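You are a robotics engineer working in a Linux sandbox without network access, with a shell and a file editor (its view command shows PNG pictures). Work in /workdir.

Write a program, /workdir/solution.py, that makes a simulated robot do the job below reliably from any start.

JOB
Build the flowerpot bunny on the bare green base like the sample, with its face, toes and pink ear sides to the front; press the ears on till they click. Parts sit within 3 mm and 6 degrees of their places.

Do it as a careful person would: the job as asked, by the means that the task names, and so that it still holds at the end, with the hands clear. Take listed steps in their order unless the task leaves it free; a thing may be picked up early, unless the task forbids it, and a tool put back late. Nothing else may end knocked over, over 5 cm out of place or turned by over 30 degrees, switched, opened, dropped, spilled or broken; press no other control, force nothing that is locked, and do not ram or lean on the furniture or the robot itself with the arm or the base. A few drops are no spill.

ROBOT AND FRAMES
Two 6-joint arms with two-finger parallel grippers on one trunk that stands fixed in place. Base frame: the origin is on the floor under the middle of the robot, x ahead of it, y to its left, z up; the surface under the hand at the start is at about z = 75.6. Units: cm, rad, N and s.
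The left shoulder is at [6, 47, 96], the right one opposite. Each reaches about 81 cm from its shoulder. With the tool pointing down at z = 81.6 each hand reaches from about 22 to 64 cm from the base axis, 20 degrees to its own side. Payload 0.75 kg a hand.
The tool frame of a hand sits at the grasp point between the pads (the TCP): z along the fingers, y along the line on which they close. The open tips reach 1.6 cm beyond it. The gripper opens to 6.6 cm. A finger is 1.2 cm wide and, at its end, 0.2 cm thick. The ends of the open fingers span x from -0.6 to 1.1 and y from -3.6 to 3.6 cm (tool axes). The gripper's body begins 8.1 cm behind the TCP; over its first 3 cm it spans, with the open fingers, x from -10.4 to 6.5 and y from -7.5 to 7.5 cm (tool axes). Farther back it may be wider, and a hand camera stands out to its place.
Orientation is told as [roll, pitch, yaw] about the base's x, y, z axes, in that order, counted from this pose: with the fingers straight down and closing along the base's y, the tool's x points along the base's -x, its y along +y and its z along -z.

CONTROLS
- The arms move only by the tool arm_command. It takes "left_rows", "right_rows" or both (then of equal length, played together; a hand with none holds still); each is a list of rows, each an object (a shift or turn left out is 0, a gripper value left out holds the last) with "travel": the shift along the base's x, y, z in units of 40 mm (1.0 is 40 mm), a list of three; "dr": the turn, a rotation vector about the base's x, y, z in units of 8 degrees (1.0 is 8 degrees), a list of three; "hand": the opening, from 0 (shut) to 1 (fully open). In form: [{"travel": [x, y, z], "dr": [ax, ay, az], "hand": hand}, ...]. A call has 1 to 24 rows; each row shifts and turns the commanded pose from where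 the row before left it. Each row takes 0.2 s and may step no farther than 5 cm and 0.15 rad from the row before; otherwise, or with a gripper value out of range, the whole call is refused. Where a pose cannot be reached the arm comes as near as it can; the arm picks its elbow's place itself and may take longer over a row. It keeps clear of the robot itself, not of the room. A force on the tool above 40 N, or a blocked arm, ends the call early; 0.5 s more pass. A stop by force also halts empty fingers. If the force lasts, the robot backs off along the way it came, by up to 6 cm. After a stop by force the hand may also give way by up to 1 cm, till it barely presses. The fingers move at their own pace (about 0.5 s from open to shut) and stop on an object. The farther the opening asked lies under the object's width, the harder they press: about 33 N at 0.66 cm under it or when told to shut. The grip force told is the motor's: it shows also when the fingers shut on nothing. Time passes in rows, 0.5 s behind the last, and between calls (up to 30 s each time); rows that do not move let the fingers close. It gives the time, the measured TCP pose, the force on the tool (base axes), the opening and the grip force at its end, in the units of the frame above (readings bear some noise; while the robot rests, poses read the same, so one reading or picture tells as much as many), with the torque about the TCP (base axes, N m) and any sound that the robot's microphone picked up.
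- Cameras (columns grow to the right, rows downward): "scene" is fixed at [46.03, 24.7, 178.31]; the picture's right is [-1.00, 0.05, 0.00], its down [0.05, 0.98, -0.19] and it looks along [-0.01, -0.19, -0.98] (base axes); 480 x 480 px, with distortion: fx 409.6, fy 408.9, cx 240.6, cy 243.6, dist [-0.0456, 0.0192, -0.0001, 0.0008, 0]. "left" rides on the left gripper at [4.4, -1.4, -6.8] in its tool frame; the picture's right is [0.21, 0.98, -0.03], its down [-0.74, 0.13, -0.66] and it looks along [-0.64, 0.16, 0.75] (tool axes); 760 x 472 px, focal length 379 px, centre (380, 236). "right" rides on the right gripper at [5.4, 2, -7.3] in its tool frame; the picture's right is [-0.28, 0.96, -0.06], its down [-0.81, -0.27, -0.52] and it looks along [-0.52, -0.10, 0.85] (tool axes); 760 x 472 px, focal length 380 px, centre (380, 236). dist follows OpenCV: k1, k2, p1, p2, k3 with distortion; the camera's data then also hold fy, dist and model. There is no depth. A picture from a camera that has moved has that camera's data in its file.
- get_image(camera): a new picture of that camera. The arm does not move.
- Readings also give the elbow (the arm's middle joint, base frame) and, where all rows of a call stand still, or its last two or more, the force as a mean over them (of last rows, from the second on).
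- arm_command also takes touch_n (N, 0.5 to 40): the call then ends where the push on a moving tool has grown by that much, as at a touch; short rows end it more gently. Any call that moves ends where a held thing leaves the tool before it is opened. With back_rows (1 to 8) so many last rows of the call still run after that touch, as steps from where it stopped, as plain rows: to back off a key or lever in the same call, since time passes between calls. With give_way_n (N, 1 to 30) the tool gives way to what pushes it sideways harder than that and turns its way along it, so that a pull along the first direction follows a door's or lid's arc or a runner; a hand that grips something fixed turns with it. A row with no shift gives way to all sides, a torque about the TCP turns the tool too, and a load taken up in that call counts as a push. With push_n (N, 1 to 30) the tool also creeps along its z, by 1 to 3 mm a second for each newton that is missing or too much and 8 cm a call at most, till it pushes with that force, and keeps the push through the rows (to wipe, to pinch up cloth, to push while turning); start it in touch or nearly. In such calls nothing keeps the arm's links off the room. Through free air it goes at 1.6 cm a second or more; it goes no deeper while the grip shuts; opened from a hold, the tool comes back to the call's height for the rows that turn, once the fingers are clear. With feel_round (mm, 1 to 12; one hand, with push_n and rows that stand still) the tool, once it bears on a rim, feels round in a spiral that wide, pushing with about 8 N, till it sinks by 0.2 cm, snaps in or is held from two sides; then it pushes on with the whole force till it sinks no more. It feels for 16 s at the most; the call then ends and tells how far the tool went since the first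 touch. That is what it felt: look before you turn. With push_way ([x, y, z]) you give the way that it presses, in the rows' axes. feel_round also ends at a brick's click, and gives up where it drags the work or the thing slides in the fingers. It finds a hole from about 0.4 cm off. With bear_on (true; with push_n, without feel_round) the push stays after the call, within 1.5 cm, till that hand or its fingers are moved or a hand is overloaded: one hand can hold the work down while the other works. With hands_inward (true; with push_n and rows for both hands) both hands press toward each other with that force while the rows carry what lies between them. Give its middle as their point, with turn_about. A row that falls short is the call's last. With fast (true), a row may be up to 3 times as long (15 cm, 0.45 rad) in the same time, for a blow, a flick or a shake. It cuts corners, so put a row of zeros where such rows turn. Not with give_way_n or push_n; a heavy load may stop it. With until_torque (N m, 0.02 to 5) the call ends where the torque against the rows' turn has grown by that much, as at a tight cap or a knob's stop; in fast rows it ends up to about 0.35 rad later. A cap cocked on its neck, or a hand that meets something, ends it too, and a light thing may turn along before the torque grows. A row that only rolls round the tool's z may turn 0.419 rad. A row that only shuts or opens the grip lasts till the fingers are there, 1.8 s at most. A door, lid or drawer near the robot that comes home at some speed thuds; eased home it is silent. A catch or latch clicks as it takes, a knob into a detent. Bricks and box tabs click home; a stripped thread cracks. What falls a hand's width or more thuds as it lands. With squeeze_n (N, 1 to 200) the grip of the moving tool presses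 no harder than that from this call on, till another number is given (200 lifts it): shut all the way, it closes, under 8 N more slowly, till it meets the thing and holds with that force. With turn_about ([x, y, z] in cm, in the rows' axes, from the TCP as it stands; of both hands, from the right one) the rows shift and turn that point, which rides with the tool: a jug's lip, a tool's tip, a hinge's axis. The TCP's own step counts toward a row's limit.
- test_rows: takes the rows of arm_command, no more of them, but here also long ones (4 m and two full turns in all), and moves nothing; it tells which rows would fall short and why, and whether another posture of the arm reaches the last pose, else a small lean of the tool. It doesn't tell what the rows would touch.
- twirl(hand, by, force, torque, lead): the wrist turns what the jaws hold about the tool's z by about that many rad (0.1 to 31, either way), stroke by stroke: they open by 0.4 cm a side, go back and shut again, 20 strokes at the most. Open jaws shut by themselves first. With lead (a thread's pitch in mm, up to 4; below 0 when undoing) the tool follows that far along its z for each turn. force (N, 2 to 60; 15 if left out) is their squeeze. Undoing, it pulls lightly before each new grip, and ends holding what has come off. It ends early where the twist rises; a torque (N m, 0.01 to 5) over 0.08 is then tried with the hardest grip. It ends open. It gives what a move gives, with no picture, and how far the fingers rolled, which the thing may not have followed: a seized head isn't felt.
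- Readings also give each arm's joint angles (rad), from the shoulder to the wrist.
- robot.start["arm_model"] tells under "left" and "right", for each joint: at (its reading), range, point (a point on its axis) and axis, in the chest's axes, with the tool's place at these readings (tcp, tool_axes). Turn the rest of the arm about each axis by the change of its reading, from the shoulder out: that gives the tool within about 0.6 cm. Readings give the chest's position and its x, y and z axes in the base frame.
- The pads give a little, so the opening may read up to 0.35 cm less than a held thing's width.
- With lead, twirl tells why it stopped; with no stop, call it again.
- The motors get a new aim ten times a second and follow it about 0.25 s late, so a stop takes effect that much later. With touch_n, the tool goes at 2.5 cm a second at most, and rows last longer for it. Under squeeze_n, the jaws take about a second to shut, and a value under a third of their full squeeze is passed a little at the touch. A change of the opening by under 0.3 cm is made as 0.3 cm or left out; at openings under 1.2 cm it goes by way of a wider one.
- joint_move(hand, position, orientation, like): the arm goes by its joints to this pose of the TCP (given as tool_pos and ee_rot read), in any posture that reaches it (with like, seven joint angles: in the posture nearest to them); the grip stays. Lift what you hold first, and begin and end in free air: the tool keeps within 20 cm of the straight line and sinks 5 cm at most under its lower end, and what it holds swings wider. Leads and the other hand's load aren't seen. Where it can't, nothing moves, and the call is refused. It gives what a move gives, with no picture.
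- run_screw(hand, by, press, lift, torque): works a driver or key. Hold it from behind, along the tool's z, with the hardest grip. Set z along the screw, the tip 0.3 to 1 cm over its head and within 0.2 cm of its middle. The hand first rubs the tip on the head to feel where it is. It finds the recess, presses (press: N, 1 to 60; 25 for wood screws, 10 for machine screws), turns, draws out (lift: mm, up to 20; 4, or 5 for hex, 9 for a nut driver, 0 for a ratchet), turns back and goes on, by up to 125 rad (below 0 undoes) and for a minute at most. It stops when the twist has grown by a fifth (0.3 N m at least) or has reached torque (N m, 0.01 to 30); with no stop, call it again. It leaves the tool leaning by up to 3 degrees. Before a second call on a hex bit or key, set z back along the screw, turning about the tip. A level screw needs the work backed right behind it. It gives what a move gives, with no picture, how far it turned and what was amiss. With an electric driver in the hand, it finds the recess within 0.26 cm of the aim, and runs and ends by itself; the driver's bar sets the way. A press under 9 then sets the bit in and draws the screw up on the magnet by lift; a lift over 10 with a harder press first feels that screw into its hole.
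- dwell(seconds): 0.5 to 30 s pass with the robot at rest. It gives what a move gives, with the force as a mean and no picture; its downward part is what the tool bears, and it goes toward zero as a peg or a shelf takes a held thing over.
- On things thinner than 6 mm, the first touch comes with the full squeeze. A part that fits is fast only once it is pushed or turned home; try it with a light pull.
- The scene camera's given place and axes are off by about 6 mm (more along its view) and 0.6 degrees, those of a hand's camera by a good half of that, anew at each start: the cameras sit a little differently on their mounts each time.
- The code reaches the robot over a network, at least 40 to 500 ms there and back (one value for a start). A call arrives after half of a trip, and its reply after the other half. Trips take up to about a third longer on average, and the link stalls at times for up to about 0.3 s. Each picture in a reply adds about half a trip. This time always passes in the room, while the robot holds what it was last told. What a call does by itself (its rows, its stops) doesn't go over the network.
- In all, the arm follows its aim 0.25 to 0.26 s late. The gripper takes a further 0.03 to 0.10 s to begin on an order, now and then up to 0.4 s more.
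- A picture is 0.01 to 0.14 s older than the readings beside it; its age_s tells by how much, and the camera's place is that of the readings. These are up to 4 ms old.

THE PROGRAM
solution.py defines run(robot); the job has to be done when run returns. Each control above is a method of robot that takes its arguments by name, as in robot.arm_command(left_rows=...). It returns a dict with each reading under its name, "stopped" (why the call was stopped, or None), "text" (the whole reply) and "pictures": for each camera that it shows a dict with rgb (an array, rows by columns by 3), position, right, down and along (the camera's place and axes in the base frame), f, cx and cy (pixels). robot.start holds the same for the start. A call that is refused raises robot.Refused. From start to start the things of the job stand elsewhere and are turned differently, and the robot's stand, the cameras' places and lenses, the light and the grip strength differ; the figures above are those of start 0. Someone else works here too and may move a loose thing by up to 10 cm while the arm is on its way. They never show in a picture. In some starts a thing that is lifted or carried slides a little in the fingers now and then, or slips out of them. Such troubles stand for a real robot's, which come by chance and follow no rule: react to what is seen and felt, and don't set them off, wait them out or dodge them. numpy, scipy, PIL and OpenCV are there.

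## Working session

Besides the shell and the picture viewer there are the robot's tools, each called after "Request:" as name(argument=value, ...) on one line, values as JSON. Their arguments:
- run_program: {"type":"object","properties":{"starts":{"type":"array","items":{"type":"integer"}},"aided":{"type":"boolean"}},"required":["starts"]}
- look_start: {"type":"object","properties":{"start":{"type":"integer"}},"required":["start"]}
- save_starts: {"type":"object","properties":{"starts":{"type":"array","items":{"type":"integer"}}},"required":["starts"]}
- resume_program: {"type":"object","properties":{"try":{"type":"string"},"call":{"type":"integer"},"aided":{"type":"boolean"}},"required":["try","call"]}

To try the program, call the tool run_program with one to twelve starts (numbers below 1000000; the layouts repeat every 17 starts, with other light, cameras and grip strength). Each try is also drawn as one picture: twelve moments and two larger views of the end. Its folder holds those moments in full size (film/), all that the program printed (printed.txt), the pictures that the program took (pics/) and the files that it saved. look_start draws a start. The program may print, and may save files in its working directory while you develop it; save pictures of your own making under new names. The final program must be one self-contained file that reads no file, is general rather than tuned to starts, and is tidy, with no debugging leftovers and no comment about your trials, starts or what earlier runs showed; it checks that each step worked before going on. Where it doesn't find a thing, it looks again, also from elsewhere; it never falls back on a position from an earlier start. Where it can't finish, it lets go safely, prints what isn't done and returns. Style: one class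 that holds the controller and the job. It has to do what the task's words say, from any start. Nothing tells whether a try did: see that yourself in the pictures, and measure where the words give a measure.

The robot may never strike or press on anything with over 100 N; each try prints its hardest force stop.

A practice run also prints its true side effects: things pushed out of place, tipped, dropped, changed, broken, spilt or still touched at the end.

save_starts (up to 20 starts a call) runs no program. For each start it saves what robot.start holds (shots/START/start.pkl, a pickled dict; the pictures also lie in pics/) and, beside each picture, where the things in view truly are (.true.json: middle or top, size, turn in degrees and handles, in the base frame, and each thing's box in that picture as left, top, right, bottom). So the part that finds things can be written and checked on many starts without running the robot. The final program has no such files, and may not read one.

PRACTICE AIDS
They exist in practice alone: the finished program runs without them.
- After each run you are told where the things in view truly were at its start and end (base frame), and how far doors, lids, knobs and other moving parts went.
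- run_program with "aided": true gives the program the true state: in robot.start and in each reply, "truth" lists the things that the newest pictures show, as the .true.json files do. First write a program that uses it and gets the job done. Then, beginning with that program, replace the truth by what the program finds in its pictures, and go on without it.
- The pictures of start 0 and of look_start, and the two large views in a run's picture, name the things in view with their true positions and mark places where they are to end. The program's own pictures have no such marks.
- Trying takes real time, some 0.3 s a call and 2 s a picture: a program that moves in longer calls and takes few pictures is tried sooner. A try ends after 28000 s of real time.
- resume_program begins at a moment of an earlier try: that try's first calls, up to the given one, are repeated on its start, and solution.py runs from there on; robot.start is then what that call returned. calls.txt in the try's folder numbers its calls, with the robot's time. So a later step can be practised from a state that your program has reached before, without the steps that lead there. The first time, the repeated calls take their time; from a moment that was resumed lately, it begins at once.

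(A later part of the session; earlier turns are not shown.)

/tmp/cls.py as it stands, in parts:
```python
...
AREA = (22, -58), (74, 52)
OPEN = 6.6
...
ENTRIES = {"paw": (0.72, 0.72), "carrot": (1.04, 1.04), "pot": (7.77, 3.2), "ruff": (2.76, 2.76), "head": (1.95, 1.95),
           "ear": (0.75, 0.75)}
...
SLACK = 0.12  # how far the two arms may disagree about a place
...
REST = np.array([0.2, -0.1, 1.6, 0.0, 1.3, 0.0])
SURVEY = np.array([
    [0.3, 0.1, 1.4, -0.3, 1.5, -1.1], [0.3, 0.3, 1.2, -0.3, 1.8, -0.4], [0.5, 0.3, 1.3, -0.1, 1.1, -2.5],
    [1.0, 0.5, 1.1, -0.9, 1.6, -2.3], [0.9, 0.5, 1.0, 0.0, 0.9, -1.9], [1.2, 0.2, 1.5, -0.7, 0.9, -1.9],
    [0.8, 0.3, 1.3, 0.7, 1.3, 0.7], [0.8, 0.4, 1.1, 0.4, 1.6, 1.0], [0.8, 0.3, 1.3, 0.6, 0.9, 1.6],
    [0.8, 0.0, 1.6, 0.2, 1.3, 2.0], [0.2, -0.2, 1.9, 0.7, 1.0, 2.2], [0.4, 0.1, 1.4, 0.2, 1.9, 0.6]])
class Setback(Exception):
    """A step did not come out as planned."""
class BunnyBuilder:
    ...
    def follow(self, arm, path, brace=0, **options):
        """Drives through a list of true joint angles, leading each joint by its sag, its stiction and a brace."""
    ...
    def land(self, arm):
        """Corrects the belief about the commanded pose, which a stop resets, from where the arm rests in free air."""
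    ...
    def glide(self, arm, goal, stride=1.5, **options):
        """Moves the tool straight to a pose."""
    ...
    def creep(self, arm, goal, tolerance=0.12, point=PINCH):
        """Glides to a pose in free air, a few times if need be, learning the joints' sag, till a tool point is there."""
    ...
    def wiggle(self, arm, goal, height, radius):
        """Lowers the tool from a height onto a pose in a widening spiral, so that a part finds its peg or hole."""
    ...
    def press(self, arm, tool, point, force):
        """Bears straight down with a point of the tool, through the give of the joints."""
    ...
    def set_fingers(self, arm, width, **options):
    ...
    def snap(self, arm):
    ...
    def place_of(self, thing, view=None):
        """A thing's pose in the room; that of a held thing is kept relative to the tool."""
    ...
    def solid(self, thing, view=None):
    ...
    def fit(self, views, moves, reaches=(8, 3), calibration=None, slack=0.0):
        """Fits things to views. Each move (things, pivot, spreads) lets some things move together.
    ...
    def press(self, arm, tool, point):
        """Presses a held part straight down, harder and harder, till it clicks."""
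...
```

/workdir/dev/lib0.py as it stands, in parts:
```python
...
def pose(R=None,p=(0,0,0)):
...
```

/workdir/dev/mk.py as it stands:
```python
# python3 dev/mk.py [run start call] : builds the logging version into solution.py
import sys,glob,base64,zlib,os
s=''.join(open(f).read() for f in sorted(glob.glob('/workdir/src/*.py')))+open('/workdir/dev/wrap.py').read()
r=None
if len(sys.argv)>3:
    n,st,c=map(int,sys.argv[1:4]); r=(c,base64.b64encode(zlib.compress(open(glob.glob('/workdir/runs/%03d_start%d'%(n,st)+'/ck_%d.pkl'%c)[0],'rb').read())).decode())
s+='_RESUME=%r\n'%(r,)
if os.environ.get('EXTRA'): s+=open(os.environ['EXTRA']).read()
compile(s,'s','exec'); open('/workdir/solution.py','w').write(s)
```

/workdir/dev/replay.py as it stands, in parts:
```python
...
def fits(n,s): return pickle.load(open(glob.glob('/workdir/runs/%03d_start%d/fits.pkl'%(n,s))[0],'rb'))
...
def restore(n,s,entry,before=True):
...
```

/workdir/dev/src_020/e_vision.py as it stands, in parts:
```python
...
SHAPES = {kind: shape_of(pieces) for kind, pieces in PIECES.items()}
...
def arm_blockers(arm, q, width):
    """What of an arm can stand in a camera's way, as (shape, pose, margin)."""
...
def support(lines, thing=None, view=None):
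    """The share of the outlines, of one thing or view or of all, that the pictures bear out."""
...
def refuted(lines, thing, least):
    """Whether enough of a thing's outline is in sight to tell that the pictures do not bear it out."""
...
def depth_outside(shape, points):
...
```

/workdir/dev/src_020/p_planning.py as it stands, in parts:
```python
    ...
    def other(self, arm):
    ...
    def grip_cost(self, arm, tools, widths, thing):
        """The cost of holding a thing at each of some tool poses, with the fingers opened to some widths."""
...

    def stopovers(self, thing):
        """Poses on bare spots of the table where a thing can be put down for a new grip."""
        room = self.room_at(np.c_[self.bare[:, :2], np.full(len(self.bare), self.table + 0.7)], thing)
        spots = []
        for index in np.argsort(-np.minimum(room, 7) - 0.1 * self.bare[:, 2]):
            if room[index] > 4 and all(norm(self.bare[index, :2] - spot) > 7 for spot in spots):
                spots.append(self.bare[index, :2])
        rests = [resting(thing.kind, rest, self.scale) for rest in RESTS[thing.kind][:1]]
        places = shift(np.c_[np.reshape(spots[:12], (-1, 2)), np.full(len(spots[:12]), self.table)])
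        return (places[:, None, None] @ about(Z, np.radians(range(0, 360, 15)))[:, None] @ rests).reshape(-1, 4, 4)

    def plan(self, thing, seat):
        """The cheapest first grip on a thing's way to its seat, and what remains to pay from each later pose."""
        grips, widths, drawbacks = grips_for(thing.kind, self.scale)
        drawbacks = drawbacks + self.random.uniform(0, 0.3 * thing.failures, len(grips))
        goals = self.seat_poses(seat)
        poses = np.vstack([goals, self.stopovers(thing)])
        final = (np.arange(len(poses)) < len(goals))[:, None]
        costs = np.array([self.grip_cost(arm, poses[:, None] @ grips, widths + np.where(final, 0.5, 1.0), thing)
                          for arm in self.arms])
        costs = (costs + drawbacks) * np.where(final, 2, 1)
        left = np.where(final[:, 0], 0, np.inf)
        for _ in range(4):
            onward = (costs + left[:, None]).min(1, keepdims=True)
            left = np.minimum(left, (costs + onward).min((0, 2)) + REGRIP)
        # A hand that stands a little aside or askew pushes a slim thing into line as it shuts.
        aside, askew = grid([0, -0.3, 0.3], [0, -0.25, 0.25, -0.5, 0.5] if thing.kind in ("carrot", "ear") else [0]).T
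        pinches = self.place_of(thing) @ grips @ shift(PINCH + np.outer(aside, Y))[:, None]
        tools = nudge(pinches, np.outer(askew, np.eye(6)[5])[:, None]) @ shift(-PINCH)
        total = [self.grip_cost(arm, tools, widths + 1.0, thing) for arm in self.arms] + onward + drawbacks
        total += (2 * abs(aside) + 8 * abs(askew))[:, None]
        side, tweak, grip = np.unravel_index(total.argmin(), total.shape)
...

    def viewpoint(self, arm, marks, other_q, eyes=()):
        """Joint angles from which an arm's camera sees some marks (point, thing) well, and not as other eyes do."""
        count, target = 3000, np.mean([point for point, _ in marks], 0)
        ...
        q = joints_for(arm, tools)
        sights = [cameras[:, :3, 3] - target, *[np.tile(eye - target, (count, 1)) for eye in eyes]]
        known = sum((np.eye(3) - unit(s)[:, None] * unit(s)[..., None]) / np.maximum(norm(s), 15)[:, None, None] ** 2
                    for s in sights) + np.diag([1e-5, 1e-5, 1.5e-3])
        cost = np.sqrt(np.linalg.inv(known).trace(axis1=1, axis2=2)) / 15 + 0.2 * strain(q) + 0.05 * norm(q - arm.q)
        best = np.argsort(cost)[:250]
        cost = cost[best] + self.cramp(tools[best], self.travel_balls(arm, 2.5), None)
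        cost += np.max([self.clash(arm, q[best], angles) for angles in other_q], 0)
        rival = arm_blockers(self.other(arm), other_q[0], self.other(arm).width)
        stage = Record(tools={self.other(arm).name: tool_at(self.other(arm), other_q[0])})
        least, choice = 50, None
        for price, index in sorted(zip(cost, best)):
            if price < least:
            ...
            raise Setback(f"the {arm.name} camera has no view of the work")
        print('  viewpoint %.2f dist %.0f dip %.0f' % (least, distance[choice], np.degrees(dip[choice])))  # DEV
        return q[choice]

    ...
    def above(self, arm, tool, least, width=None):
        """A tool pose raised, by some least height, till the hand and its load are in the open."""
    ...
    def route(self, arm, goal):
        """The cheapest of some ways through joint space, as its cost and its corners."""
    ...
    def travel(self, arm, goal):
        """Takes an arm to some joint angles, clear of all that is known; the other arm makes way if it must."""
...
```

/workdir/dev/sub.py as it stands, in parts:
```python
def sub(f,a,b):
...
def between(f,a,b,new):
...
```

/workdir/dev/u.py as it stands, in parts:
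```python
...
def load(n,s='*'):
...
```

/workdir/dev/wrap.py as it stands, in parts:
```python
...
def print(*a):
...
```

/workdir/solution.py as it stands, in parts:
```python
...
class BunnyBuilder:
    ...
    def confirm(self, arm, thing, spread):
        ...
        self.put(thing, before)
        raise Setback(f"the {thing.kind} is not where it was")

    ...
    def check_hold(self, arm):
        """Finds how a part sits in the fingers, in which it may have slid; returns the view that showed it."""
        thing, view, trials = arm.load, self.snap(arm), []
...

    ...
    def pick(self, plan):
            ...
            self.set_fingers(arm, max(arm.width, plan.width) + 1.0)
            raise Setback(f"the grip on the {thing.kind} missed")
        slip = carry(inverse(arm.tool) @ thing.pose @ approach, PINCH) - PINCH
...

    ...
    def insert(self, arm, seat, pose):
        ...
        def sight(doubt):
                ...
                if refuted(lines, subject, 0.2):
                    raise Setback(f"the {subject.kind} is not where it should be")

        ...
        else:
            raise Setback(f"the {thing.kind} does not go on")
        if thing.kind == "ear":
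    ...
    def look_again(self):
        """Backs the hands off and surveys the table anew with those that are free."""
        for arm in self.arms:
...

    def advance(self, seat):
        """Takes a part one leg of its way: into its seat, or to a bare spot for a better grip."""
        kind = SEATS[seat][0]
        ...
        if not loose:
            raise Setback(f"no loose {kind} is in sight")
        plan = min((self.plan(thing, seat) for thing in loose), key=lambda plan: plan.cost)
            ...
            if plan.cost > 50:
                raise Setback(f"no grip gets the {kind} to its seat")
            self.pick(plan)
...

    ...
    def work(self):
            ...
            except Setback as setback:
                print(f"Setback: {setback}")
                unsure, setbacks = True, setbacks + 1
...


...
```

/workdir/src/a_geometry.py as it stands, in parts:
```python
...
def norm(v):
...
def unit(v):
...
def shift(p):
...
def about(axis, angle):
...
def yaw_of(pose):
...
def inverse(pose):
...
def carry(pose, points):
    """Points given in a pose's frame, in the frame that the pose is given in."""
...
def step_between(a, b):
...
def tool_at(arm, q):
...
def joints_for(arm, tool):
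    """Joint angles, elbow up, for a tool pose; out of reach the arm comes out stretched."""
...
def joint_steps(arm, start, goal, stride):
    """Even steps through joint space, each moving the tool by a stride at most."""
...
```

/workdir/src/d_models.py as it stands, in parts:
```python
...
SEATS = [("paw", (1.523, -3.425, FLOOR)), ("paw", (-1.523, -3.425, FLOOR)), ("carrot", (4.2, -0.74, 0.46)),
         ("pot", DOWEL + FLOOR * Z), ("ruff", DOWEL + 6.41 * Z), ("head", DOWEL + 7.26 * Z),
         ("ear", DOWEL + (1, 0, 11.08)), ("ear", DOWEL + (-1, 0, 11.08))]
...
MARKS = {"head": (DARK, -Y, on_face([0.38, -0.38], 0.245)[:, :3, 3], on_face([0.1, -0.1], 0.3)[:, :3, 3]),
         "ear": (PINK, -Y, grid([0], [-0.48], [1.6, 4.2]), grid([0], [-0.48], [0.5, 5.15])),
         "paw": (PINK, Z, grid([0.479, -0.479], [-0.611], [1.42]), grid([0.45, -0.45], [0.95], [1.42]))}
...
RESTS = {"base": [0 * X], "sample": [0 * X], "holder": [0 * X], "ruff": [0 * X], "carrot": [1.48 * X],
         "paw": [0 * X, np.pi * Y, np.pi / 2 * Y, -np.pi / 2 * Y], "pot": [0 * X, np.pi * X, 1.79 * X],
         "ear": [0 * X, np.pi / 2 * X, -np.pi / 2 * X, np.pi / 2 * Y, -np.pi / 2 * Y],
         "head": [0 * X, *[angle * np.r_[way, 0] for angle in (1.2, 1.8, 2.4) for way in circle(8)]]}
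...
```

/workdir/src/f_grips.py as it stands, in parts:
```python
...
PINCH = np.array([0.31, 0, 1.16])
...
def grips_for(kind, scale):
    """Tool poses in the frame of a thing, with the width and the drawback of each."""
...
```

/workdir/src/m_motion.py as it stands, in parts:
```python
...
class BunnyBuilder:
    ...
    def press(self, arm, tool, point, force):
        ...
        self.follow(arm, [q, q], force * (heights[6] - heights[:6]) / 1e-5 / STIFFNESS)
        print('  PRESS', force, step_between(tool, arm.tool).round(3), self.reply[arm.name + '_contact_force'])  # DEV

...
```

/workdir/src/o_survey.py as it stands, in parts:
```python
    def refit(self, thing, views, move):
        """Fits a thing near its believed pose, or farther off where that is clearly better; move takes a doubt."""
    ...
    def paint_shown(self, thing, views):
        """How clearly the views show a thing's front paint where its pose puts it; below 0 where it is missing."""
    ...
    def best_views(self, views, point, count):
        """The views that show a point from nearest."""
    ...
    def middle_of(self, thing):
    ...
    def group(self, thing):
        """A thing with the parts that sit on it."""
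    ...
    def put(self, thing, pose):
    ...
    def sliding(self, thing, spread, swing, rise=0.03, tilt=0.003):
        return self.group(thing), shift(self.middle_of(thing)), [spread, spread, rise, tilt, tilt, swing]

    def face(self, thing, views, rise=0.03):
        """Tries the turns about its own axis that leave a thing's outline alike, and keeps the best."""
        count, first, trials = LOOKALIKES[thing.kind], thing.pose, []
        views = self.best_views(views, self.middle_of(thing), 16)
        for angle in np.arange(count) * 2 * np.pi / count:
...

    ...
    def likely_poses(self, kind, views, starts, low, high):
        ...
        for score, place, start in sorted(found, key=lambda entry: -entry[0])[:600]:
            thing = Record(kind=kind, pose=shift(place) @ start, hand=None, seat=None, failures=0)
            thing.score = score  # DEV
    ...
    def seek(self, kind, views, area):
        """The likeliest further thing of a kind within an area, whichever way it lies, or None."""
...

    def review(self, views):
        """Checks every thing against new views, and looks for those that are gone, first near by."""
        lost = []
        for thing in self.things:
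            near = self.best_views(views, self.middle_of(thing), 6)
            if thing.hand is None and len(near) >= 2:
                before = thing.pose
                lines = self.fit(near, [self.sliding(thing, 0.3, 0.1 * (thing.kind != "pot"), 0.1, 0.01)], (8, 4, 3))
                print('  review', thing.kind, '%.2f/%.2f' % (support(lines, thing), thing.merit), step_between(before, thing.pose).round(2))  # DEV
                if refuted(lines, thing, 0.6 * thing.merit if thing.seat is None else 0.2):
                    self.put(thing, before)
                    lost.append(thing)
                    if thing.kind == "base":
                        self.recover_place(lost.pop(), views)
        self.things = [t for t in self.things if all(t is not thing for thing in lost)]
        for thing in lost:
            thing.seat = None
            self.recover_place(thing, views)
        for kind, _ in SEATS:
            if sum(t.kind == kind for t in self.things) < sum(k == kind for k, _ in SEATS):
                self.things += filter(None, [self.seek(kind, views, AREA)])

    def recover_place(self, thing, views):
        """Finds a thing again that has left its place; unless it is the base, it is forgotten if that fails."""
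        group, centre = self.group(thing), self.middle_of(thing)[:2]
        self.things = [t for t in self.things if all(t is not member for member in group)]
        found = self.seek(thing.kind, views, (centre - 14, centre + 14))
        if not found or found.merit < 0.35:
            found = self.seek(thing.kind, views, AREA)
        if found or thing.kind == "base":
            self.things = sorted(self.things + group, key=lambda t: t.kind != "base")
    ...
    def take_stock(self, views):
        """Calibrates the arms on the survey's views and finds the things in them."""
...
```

```bash
cd /workdir && python3 - <<'E'
exec(open('dev/sub.py').read())
sub('o_survey.py','views = self.best_views(views, self.middle_of(thing), 16)','views = self.best_views(views, self.middle_of(thing), len(views))')
between('o_survey.py','    def review(self','    def recover_place(self','''    def review(self, views):
        """Checks every thing against new views, and looks for those that are gone, first near by."""
        lost = []
        for thing in self.things:
            near = self.best_views(views, self.middle_of(thing), 6)
            if thing.hand is None and thing.seat is None and len(near) >= 2:
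                before = thing.pose
                lines = self.fit(near, [self.sliding(thing, 0.3, 0.1, 0.1, 0.01)], (8, 4, 3))
                print('  review', thing.kind, '%.2f/%.2f' % (support(lines, thing), thing.merit), step_between(before, thing.pose).round(2))  # DEV
                if refuted(lines, thing, 0.6 * thing.merit):
                    self.put(thing, before)
                    lost.append(thing)
                    if thing.kind == "base":
                        self.recover_place(lost.pop(), views)
                elif thing.kind in MARKS:
                    self.face(thing, views)
        for part in self.group(self.things[0])[:0:-1]:
            near = self.best_views(views, self.middle_of(part), 6)
            if len(near) >= 2 and self.is_free(part) and not self.sits_well(part, near):
                part.seat = None
                if refuted(self.fit(near, [self.sliding(part, 0.1, 0.1)], (3,)), part, 0.5 * part.merit):
                    lost.append(part)
        self.things = [t for t in self.things if all(t is not thing for thing in lost)]
        for thing in lost:
            self.recover_place(thing, views)
        for kind, _ in SEATS:
            if sum(t.kind == kind for t in self.things) < sum(k == kind for k, _ in SEATS):
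                self.things += filter(None, [self.seek(kind, views, AREA)])

''')
sub('o_survey.py','''        return self.group(thing), shift(self.middle_of(thing)), [spread, spread, rise, tilt, tilt, swing]''',
'''        swing *= thing.kind != "pot" or abs(thing.pose[2, 2]) < 0.7
        return self.group(thing), shift(self.middle_of(thing)), [spread, spread, rise, tilt, tilt, swing]''')
sub('o_survey.py','hand=None, seat=None, failures=0)','hand=None, seat=None, clicked=False, failures=0)')
# viewpoint
sub('p_planning.py','''    def viewpoint(self, arm, marks, other_q, eyes=()):
        """Joint angles from which an arm's camera sees some marks (point, thing) well, and not as other eyes do."""''',
'''    def viewpoint(self, arm, marks, other_q, front):
        """Joint angles from which a camera sees some marks (point, thing) well, and from another side than its mate.

        The other arm will take the postures other_q. The longer the vector front, the more a look along it is liked.
        """''')
sub('p_planning.py','''        sights = [cameras[:, :3, 3] - target, *[np.tile(eye - target, (count, 1)) for eye in eyes]]
''','''        mate = self.other(arm)
        sights = np.broadcast_arrays(cameras[:, :3, 3] - target, (tool_at(mate, other_q[0]) @ mate.bracket)[:3, 3] - target)
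''')
sub('p_planning.py','''        best = np.argsort(cost)[:250]
''','''        cost -= np.maximum(unit(sights[0]) @ front, -0.7 * unit(sights[0]) @ front)
        best = np.argsort(cost)[:250]
''')
sub('p_planning.py','''        rival = arm_blockers(self.other(arm), other_q[0], self.other(arm).width)
        stage = Record(tools={self.other(arm).name: tool_at(self.other(arm), other_q[0])})
''','''        rival, stage = arm_blockers(mate, other_q[0], mate.width), Record(tools={mate.name: tool_at(mate, other_q[0])})
''')
sub('p_planning.py',"""print('  viewpoint %.2f dist %.0f dip %.0f' % (least, distance[choice], np.degrees(dip[choice])))""","""print('  viewpoint %.2f dist %.0f dip %.0f front %.2f' % (least, distance[choice], np.degrees(dip[choice]), unit(sights[0][choice]) @ unit(front)))""")
E
cat > src/r_job.py <<'E'

    # ------------------------------------------------------------ checking the work

    def seated(self, kind):
        return next((part for part in self.things if part.kind == kind and part.seat is not None), None)

    def seat_pose(self, seat):
        """Where a part belongs: an ear on the head as that stands, any other part on the base."""
        kind, place = SEATS[seat]
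        head = self.seated("head")
        if kind == "ear" and head:
            return head.pose @ shift((place - SEATS[head.seat][1]) * self.scale)
        return self.things[0].pose @ shift(np.multiply(place, self.scale))

    def twist(self, part):
        return yaw_of(inverse(self.seat_pose(part.seat)) @ part.pose)

    def home(self, part):
        return self.seat_pose(part.seat) @ about(Z, self.twist(part))

    def is_free(self, part):
        """Whether a seated part could be taken off again."""
        return not part.clicked and (part.kind in ("paw", "carrot", "ear") or part is self.group(self.things[0])[-1])

    def on_base(self, seat, doubt=1.0):
        """Centres the parts in their seats; returns the moves of the whole work and of each part within its play."""
        work = self.group(self.things[0])
        for part in work[1:]:
            self.put(part, self.home(part))
        whole = work, self.seat_pose(seat), doubt * np.array([0.2, 0.2, 0.1, 0.003, 0.003, 0.02])
        return [whole] + [self.sliding(t, 0.03, 0.1 if t.kind in ("head", "ruff") else 0.03, 0.03, 0.01) for t in work[1:]]

    def in_hand(self, arm, doubt):
        return [arm.load], arm.tool @ shift(PINCH), doubt * np.array([0.15, 0.06, 0.15, 0.03, 0.07, 0.03])

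    def confirm(self, arm, thing, spread):
        """Sharpens the pose of a thing, which has to be about where it is thought to be."""
        view, before = self.snap(arm), thing.pose
        lines = self.refit(thing, [view], lambda doubt: self.sliding(thing, spread * doubt, 0.05 * doubt, 0.07, 0.01))
        self.show('confirm', lines, thing)  # DEV
        stayed = norm(thing.pose[:3, 3] - before[:3, 3]) < 0.3
        if refuted(lines, thing, 0.2 if stayed and thing.kind == "ear" else 0.3):
            self.put(thing, before)
            raise Setback(f"the {thing.kind} is not where it was")
        self.check_front(thing, [view])

    def check_front(self, thing, views):
        """Makes sure that a thing does not face the other way than it is thought to."""
        believed, before = self.paint_shown(thing, views), thing.pose
        thing.pose = before @ about(Z, np.pi)
        print('  front', round(believed, 1), round(self.paint_shown(thing, views), 1))  # DEV
        if thing.kind != "paw" and self.paint_shown(thing, views) > believed + 1.4:
            raise Setback(f"the {thing.kind} faces the other way")
        thing.pose = before

    def check_hold(self, arm):
        """Finds how a part sits in the fingers, in which it may have slid; returns the view that showed it."""
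        view = self.snap(arm)
        if not self.holds(arm):
            raise Setback(f"the {arm.load.kind} has slipped out of the fingers")
        lines = (  # DEV
        self.refit(arm.load, [view], lambda doubt: self.in_hand(arm, doubt))
        ); self.show('held', lines, arm.load)  # DEV
        return view

    def holds(self, arm):
        return arm.load and arm.width > max(0.3, arm.load.width - 0.8)

    def sits_well(self, part, views):
        lines = self.refit(part, views, lambda doubt: self.sliding(part, 0.1 * doubt, 0.05 * doubt, 0.2 * doubt, 0.02 * doubt))
        miss = step_between(self.home(part), part.pose)
        print('  sits', part.kind, '%.2f' % support(lines, part), miss[:5].round(2), 'twist %.1f' % np.degrees(self.twist(part)))  # DEV
        return not refuted(lines, part, 0.18) and norm(miss[:3]) < 0.3 and norm(miss[3:]) < 0.1

    def inspect(self, seat, parts):
        """Measures with both cameras how the work stands, and makes sure that some parts sit in their places."""
        views = [self.snap(arm) for arm in self.arms]
        lines = self.fit(views, self.on_base(seat), (12, 5, 3, 3), slack=SLACK)
        self.show('seated', lines, parts[0])  # DEV
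        if refuted(lines, self.things[0], 0.2):
            raise Setback("the base is not where it was")
        for part in parts:
            before = part.pose
            well = self.sits_well(part, views)
            self.put(part, before)
            if self.is_free(part) and not well:
                raise Setback(f"the {part.kind} does not sit in its place")

    # ------------------------------------------------------------ handling the parts

    def grasp(self, plan):
        """Shuts a hand on a thing; returns the pose that the thing then has relative to the tool."""
        arm, thing = plan.arm, plan.thing
        whole = thing if thing.seat is None else self.things[0]
        approach = inverse(thing.pose) @ plan.tool
        top = carry(self.solid(thing)[1], SHAPES[thing.kind].points)[:, 2].max()
        clear = top - carry(plan.tool, PINCH)[2] + 1.2
        self.travel(arm, joints_for(arm, self.above(arm, plan.tool, clear + 2)))
        self.confirm(arm, whole, 0.3)
        self.set_fingers(arm, plan.width + 1.0)
        self.creep(arm, shift(clear * Z) @ thing.pose @ approach, 0.15)
        self.confirm(arm, whole, 0.1)
        self.creep(arm, shift(0.5 * Z) @ thing.pose @ approach)
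        self.glide(arm, thing.pose @ approach)
        print('  at', (arm.tool - thing.pose @ approach)[:3, 3].round(2))  # DEV
        self.set_fingers(arm, 0, squeeze_n=40 if thing.kind == "ear" else 20)
        print('  width', arm.width, plan.width)  # DEV
        if abs(arm.width - plan.width) > 0.55:
            self.set_fingers(arm, max(arm.width, plan.width) + 1.0)
            raise Setback(f"the grip on the {thing.kind} missed")
        slip = carry(inverse(arm.tool) @ thing.pose @ approach, PINCH) - PINCH
        return shift(slip * [1, 0, 1]) @ inverse(plan.grip)

    def pick(self, plan):
        arm, thing = plan.arm, plan.thing
        thing.pose, thing.hand, thing.width, arm.load = self.grasp(plan), arm, arm.width, thing
        self.glide(arm, self.above(arm, arm.tool, 3))
        self.check_hold(arm)

    def release(self, arm):
        if arm.load:
            arm.load.pose, arm.load.hand, arm.load = self.place_of(arm.load), None, None
        self.set_fingers(arm, arm.width + 0.7)
        self.glide(arm, self.above(arm, arm.tool, 4, OPEN))
        self.land(arm)
        self.set_fingers(arm, OPEN)

    def put_down(self, arm, pose):
        thing = arm.load
        self.travel(arm, joints_for(arm, self.above(arm, pose @ inverse(thing.pose), 3)))
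        self.check_hold(arm)
        self.creep(arm, shift(0.7 * Z) @ pose @ inverse(thing.pose), 0.2)
        self.glide(arm, shift(-0.2 * Z) @ pose @ inverse(thing.pose), 0.4)
        print('  at', (self.place_of(thing) - pose)[:3, 3].round(2))  # DEV
        self.release(arm)
        thing.pose = pose
        self.confirm(arm, thing, 0.4)

    def watch(self, watcher, marks, other_tools, frontal):
        """Brings a camera to where it will see some marks past the other hand, and checks the base from there."""
        other_q = joints_for(self.other(watcher), np.array(other_tools))
        self.travel(watcher, self.viewpoint(watcher, marks, other_q, -frontal * self.things[0].pose[:3, 1]))
        self.confirm(watcher, self.things[0], 0.2)

    def insert(self, arm, seat, pose):
        """Sets a held part on its peg or into its hole while the other hand's camera watches."""
        thing, watcher = arm.load, self.other(arm)
        spin = inverse(self.seat_pose(seat)) @ pose
        clear, entry = np.multiply(ENTRIES[thing.kind], self.scale)

        def over(height):
            return shift(height * Z) @ self.seat_pose(seat) @ spin @ inverse(thing.pose)

        def mouth():
            return carry(thing.pose, (clear - entry) * Z)

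        def offset():
            return carry(arm.tool, mouth()) - carry(over(0), mouth())

        def sight(doubt):
            before = offset()  # DEV
            views = [self.check_hold(arm), self.snap(watcher)]
            lines = self.fit(views, [self.in_hand(arm, doubt), *self.on_base(seat, doubt)], (12, 5, 3, 3), slack=SLACK)
            self.show('sight', lines, thing)  # DEV
            print('  offset', before.round(2), offset().round(2), np.degrees(step_between(over(0), arm.tool)[3:]).round(1))  # DEV
            for subject in (self.things[0], thing):
                if refuted(lines, subject, 0.2):
                    raise Setback(f"the {subject.kind} is not where it should be")
            return views

        peg = carry(self.seat_pose(seat), clear * Z)
        host = min(self.group(self.things[0]),
                   key=lambda t: depth_outside(SHAPES[t.kind], carry(inverse(t.pose), peg) / self.scale))
        self.watch(watcher, [(peg, host), (peg + 2 * Z, thing)], [over(clear + 1.5), over(0), over(clear + 5)],
                   {"ear": 2.5, "head": 1.5}.get(thing.kind, 0))
        self.travel(arm, joints_for(arm, self.above(arm, over(clear), 3)))
        self.check_hold(arm)
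        self.creep(arm, over(clear + 1.5), 0.2)
        self.check_front(thing, sight(1.0))
        clicks = self.clicks
        for radius in np.linspace(0.17, 0.3, 6) - 0.05 * (thing.kind == "ear"):
            self.creep(arm, over(entry + 0.5), 0.15, mouth())
            sight(0.7)
            self.creep(arm, over(entry + 0.3), 0.08, mouth())
            self.wiggle(arm, over(entry - 0.7), 0.8, radius)
            print('  down', (offset() - entry * Z).round(2), self.reply[arm.name + '_contact_force'])  # DEV
            if offset()[2] < entry - 0.4:
                break
            sight(0.5)  # DEV
            self.glide(arm, shift(0.8 * Z) @ arm.tool)
        else:
            raise Setback(f"the {thing.kind} does not go on")
        if thing.kind == "ear":
            # The head swivels easily, so the ear is turned after it until a light push holds it by friction.
            for force in (1, 3, 4, 6, 9, 12, 15, 18, 21, 24):
                if self.clicks == clicks and offset()[2] > -0.45:
                    if force < 7:
                        sight(0.5)
                    self.press(arm, shift(offset()) @ over(0), mouth(), force)
            self.follow(arm, [arm.q, arm.q])
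            thing.clicked = self.clicks > clicks
        else:
            self.wiggle(arm, over(-0.4), offset()[2] + 0.4, 0.08)
        print('  home', offset().round(2), self.reply[arm.name + '_contact_force'])  # DEV
        thing.pose, thing.seat, thing.hand, arm.load = self.seat_pose(seat) @ spin, seat, None, None
        self.release(arm)
        self.inspect(seat, [thing])

    def true_up(self, head):
        """Takes the head where it sits and turns its face to the front."""
        grips, widths, _ = grips_for("head", self.scale)
        poses = head.pose @ about(Z, [0, np.clip(-self.twist(head), -0.7, 0.7)])
        costs = np.array([self.grip_cost(arm, poses[:, None] @ grips, widths + 1.0, head).sum(0) for arm in self.arms])
        side, grip = np.unravel_index((costs + self.random.uniform(0, 0.2, costs.shape)).argmin(), costs.shape)
        print('PLAN true up', np.degrees(self.twist(head)).round(1), costs[side, grip].round(2))  # DEV
        if costs[side, grip] > 50:
            raise Setback("no hand gets at the head to turn it")
        arm, tool = self.arms[side], head.pose @ grips[grip]
        marks = [(point, head) for point in carry(self.solid(head)[1], MARKS["head"][2])]
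        self.watch(self.other(arm), marks, [tool, poses[1] @ grips[grip], shift(8 * Z) @ tool], 2.5)
        self.grasp(Record(arm=arm, thing=head, tool=head.pose @ grips[grip], grip=grips[grip], width=widths[grip]))
        for limit in (0.7, 0.1, 0.1):
            self.inspect(head.seat, [head])
            if abs(self.twist(head)) > 0.015:
                hold = inverse(arm.tool) @ head.pose
                self.glide(arm, head.pose @ about(Z, np.clip(-self.twist(head), -limit, limit)) @ inverse(hold))
                self.put(head, arm.tool @ hold)
        self.release(arm)
        self.inspect(head.seat, [head])

    # ------------------------------------------------------------ the job

    def first_look(self):
        views = []
        for arm in self.arms:
            self.follow(arm, list(joint_steps(arm, arm.q, REST, 3.5)))
        for arm in self.arms:
            for q in [*SURVEY, REST]:
                self.follow(arm, [*joint_steps(arm, arm.q, q, 3.5), q])
                self.land(arm)
                views.append(self.snap(arm))
        self.take_stock(views)

    def back_off(self):
        for arm in self.arms:
            if self.holds(arm):
                self.glide(arm, self.above(arm, arm.tool, 2))
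            elif arm.load or arm.width < OPEN - 0.3 or arm.tool[2, 3] < self.table + 20:
                self.release(arm)

    def look_again(self):
        """Backs the hands off and surveys the table anew with those that are free."""
        self.back_off()
        free, views = [arm for arm in self.arms if not arm.load], []
        for arm in free:
            self.travel(arm, REST)
        for arm in free:
            for q in [*SURVEY + self.random.normal(0, 0.03, SURVEY.shape), REST]:
                if self.route(arm, q)[0] < 10:
                    self.travel(arm, q)
                    views.append(self.snap(arm))
        self.review(views)

    def last_look(self):
        """Checks the finished bunny from the front."""
        parts = self.group(self.things[0])[1:]
        for arm in self.arms:
            self.watch(arm, [(self.middle_of(part), part) for part in parts], [self.other(arm).tool], 2.5)
        self.inspect(self.seated("ruff").seat, parts)

    def advance(self, seat):
        """Takes a part one leg of its way: into its seat, or to a bare spot for a better grip."""
        kind = SEATS[seat][0]
        loose = [arm.load for arm in self.arms if arm.load] or [t for t in self.things if t.kind == kind and t.seat is None]
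        if not loose:
            raise Setback(f"no loose {kind} is in sight")
        if loose[0].kind != kind:
            return self.lay_aside(loose[0].hand)
        plan = min((self.plan(thing, seat) for thing in loose), key=lambda plan: plan.cost)
        thing = plan.thing
        print('PLAN', seat, kind, plan.arm.name, round(plan.cost, 2))  # DEV
        thing.failures += 1
        if not thing.hand:
            if plan.cost > 50:
                raise Setback(f"no grip gets the {kind} to its seat")
            self.pick(plan)
        final = plan.left == 0
        costs = self.grip_cost(thing.hand, plan.poses @ inverse(thing.pose), thing.width + np.where(final, 0.5, 1.0), thing)
        costs = costs * np.where(final, 2, 1) + plan.left + 20 * final * (thing.failures % 4 == 0)
        if costs.min() > 100:
            self.lay_aside(thing.hand)
        elif final[costs.argmin()]:
            self.insert(thing.hand, seat, plan.poses[costs.argmin()])
        else:
            self.put_down(thing.hand, plan.poses[costs.argmin()])
        thing.failures -= thing.failures % 4 > 0

    def lay_aside(self, arm):
        """Puts what a hand holds on the table, on whichever side is handiest."""
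        poses = self.stopovers(arm.load, RESTS[arm.load.kind][:3])
        costs = self.grip_cost(arm, poses @ inverse(arm.load.pose), arm.load.width + 1.0, arm.load)
        if costs.min(initial=np.inf) > 200:
            raise Setback(f"there is no place to put the {arm.load.kind} down")
        self.put_down(arm, poses[costs.argmin()])

    def empty_seats(self):
        return [seat for seat in range(len(SEATS)) if all(t.seat != seat for t in self.things)]

    def head_askew(self):
        head = self.seated("head")
        return head and abs(self.twist(head)) > (0.2 if self.empty_seats() else 0.045)

    def work(self):
        unsure, setbacks = False, 0
        for _ in range(60):
            self.checkpoint()  # DEV
            try:
                if not self.things:
                    self.first_look()
                elif unsure:
                    self.look_again()
                elif self.head_askew() and not any(arm.load for arm in self.arms):
                    self.true_up(self.seated("head"))
                elif self.empty_seats():
                    self.advance(self.empty_seats()[0])
                else:
                    self.last_look()
                    if not self.head_askew():
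                        break
                unsure = False
            except (Setback, self.robot.Refused) as setback:
                print(f"Setback: {setback}")
                unsure, setbacks = True, setbacks + 1
                if setbacks > 3:
                    break
        self.back_off()
        for arm in self.arms:
            self.travel(arm, REST)


def run(robot):
    BunnyBuilder(robot).work()
E
python3 - <<'E'
exec(open('/workdir/dev/sub.py').read())
sub('p_planning.py','def stopovers(self, thing):','def stopovers(self, thing, rests):')
sub('p_planning.py','for rest in RESTS[thing.kind][:1]]','for rest in rests]')
sub('p_planning.py','self.stopovers(thing)])','self.stopovers(thing, RESTS[thing.kind][:1])])')
E
cat > dev/t5.py <<'E'
# replays confirms and holds of a run with the present code
exec(open('dev/env.py').read()); exec(open('dev/replay.py').read())
BunnyBuilder.show=lambda b,tag,L,t:o.append('%.2f'%support(L,t))
for s in (104,113):
    for e in fits(20,s):
        if e[1] in('confirm','seated'):
            b,t,V,moves,a=restore(20,s,e,True); o=[]; P=t.pose
            for x in b.things: x.clicked=False
            b.snap=lambda arm:[v for v in V if v.arm is arm][0]
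            if e[1]=='confirm' and t.kind not in('head','ear'): continue
            try: b.confirm(V[0].arm,t,.2) if e[1]=='confirm' else b.inspect(t.seat,[t])
            except Setback as x: o.append(x)
            print(s,e[0],e[1],t.kind,*o,step_between(P,t.pose).round(2))
E
OMP_NUM_THREADS=1 python3 dev/t5.py | tr '\n' '~' | sed 's/~\([0-9]\)/ | \1/g' | tr '~' '\n'
```

```text
  sits paw 0.63 [ 0.06 -0.04  0.01 -0.   -0.01] twist -0.3 | 104 92 seated paw 0.63 [ 0.03 -0.05  0.05 -0.   -0.   -0.  ]
  sits paw 0.58 [ 0.02 -0.01  0.01 -0.   -0.01] twist 0.2 | 104 127 seated paw 0.59 [-0.01 -0.07  0.01 -0.   -0.    0.01]
  sits carrot 0.70 [ 0.07  0.02  0.02 -0.    0.  ] twist -179.8 | 104 184 seated carrot 0.72 [-0.07  0.05 -0.02 -0.    0.   -0.01]
  sits pot 0.51 [ 0.07 -0.08 -0.07  0.   -0.01] twist 0.0 | 104 217 seated pot 0.51 [ 0.02 -0.03 -0.01  0.   -0.01 -0.01]
  sits ruff 0.62 [ 0.04 -0.11 -0.01 -0.   -0.  ] twist -121.4 | 104 250 seated ruff 0.63 [-0.04 -0.06 -0.02 -0.   -0.   -0.03]
  front 0.0 0.0 | 104 252 confirm head 0.76 [-0.03  0.03 -0.05  0.   -0.   -0.01]
  front 0.0 0.0 | 104 255 confirm head 0.77 [-0.03  0.   -0.01  0.   -0.   -0.  ]
  sits head 0.66 [-0.04  0.02 -0.06 -0.   -0.  ] twist 3.4 | 104 282 seated head 0.65 [-0.06  0.01 -0.08 -0.01 -0.01  0.04]
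  front 0.0 0.0 | 104 286 confirm ear 0.51 [-0.06  0.02  0.03  0.    0.    0.01]
  front 0.0 0.0 | 104 289 confirm ear 0.50 [ 0.    0.01 -0.02 -0.01 -0.   -0.01]
  sits ear 0.43 [-0.03 -0.02  0.02  0.01  0.  ] twist -5.2 | 104 342 seated ear 0.43 [-0.    0.07 -0.04  0.   -0.    0.04]
  front 0.0 0.0 | 104 346 confirm ear 0.46 [ 0.01  0.06 -0.01  0.    0.    0.01]
  front 0.0 0.0 | 104 350 confirm ear 0.47 [-0.05 -0.05  0.03 -0.01  0.    0.02]
  sits ear 0.46 [ 0.06 -0.04 -0.   -0.   -0.01] twist -6.2 | 104 388 seated ear 0.48 [ 0.02  0.05  0.03  0.   -0.02  0.01]
  sits paw 0.66 [ 0.08  0.04  0.01 -0.    0.  ] twist -0.1 | 113 88 seated paw 0.57 [-0.04  0.05  0.01 -0.01  0.   -0.01]
  sits paw 0.55 [ 0.04 -0.07 -0.05 -0.01  0.01] twist 0.2 | 113 120 seated paw 0.56 [ 0.05 -0.03  0.08 -0.01  0.01  0.  ]
  sits carrot 0.58 [ 0.1  -0.12 -0.07  0.01 -0.01] twist 180.0 | 113 171 seated carrot 0.51 [ 0.02  0.24  0.11  0.   -0.01  0.  ]
  sits pot 0.36 [ 0.04 -0.05  0.    0.    0.01] twist 45.0 | 113 204 seated pot 0.36 [-0.   -0.03  0.01 -0.    0.01  0.  ]
  sits ruff 0.54 [ 0.02 -0.06 -0.02  0.    0.  ] twist -46.1 | 113 236 seated ruff 0.54 [-0.07  0.01  0.07  0.    0.   -0.01]
  front 0.0 0.0 | 113 238 confirm head 0.73 [-0.    0.12  0.    0.   -0.    0.01]
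  front 0.0 0.0 | 113 241 confirm head 0.63 [ 0.02 -0.02 -0.03 -0.   -0.   -0.  ]
  sits head 0.59 [ 0.03 -0.01 -0.01 -0.    0.  ] twist 1.2 | 113 268 seated head 0.60 [ 0.01  0.18 -0.06 -0.01  0.    0.02]
  front 0.0 0.0 | 113 271 confirm ear 0.66 [ 0.02 -0.03 -0.01 -0.    0.    0.01]
  front 0.0 0.0 | 113 274 confirm ear 0.66 [-0.    0.01 -0.    0.   -0.01  0.  ]
  sits ear 0.40 [ 0.02 -0.04  0.05 -0.02 -0.  ] twist -0.6 | 113 312 seated ear 0.45 [ 0.13  0.09 -0.18 -0.01  0.    0.01]
  front 0.0 0.0 | 113 316 confirm ear 0.49 [-0.15  0.25 -0.04 -0.    0.    0.01]
  front 0.0 0.0 | 113 319 confirm ear 0.57 [ 0.05 -0.08  0.01 -0.01 -0.   -0.  ]
```

```bash
cd /workdir && python3 dev/mk.py && ls runs/020_start104 | grep -v ck_; ls runs/020_start104/film
```

```text
calls.txt
film
film.png
fits.pkl
log.pkl
out.txt
pics
printed.txt
solution.py
00_0s.png
01_28s.png
02_51s.png
03_76s.png
04_131s.png
05_170s.png
06_214s.png
07_274s.png
08_347s.png
09_429s.png
10_532s.png
11_625s.png
```

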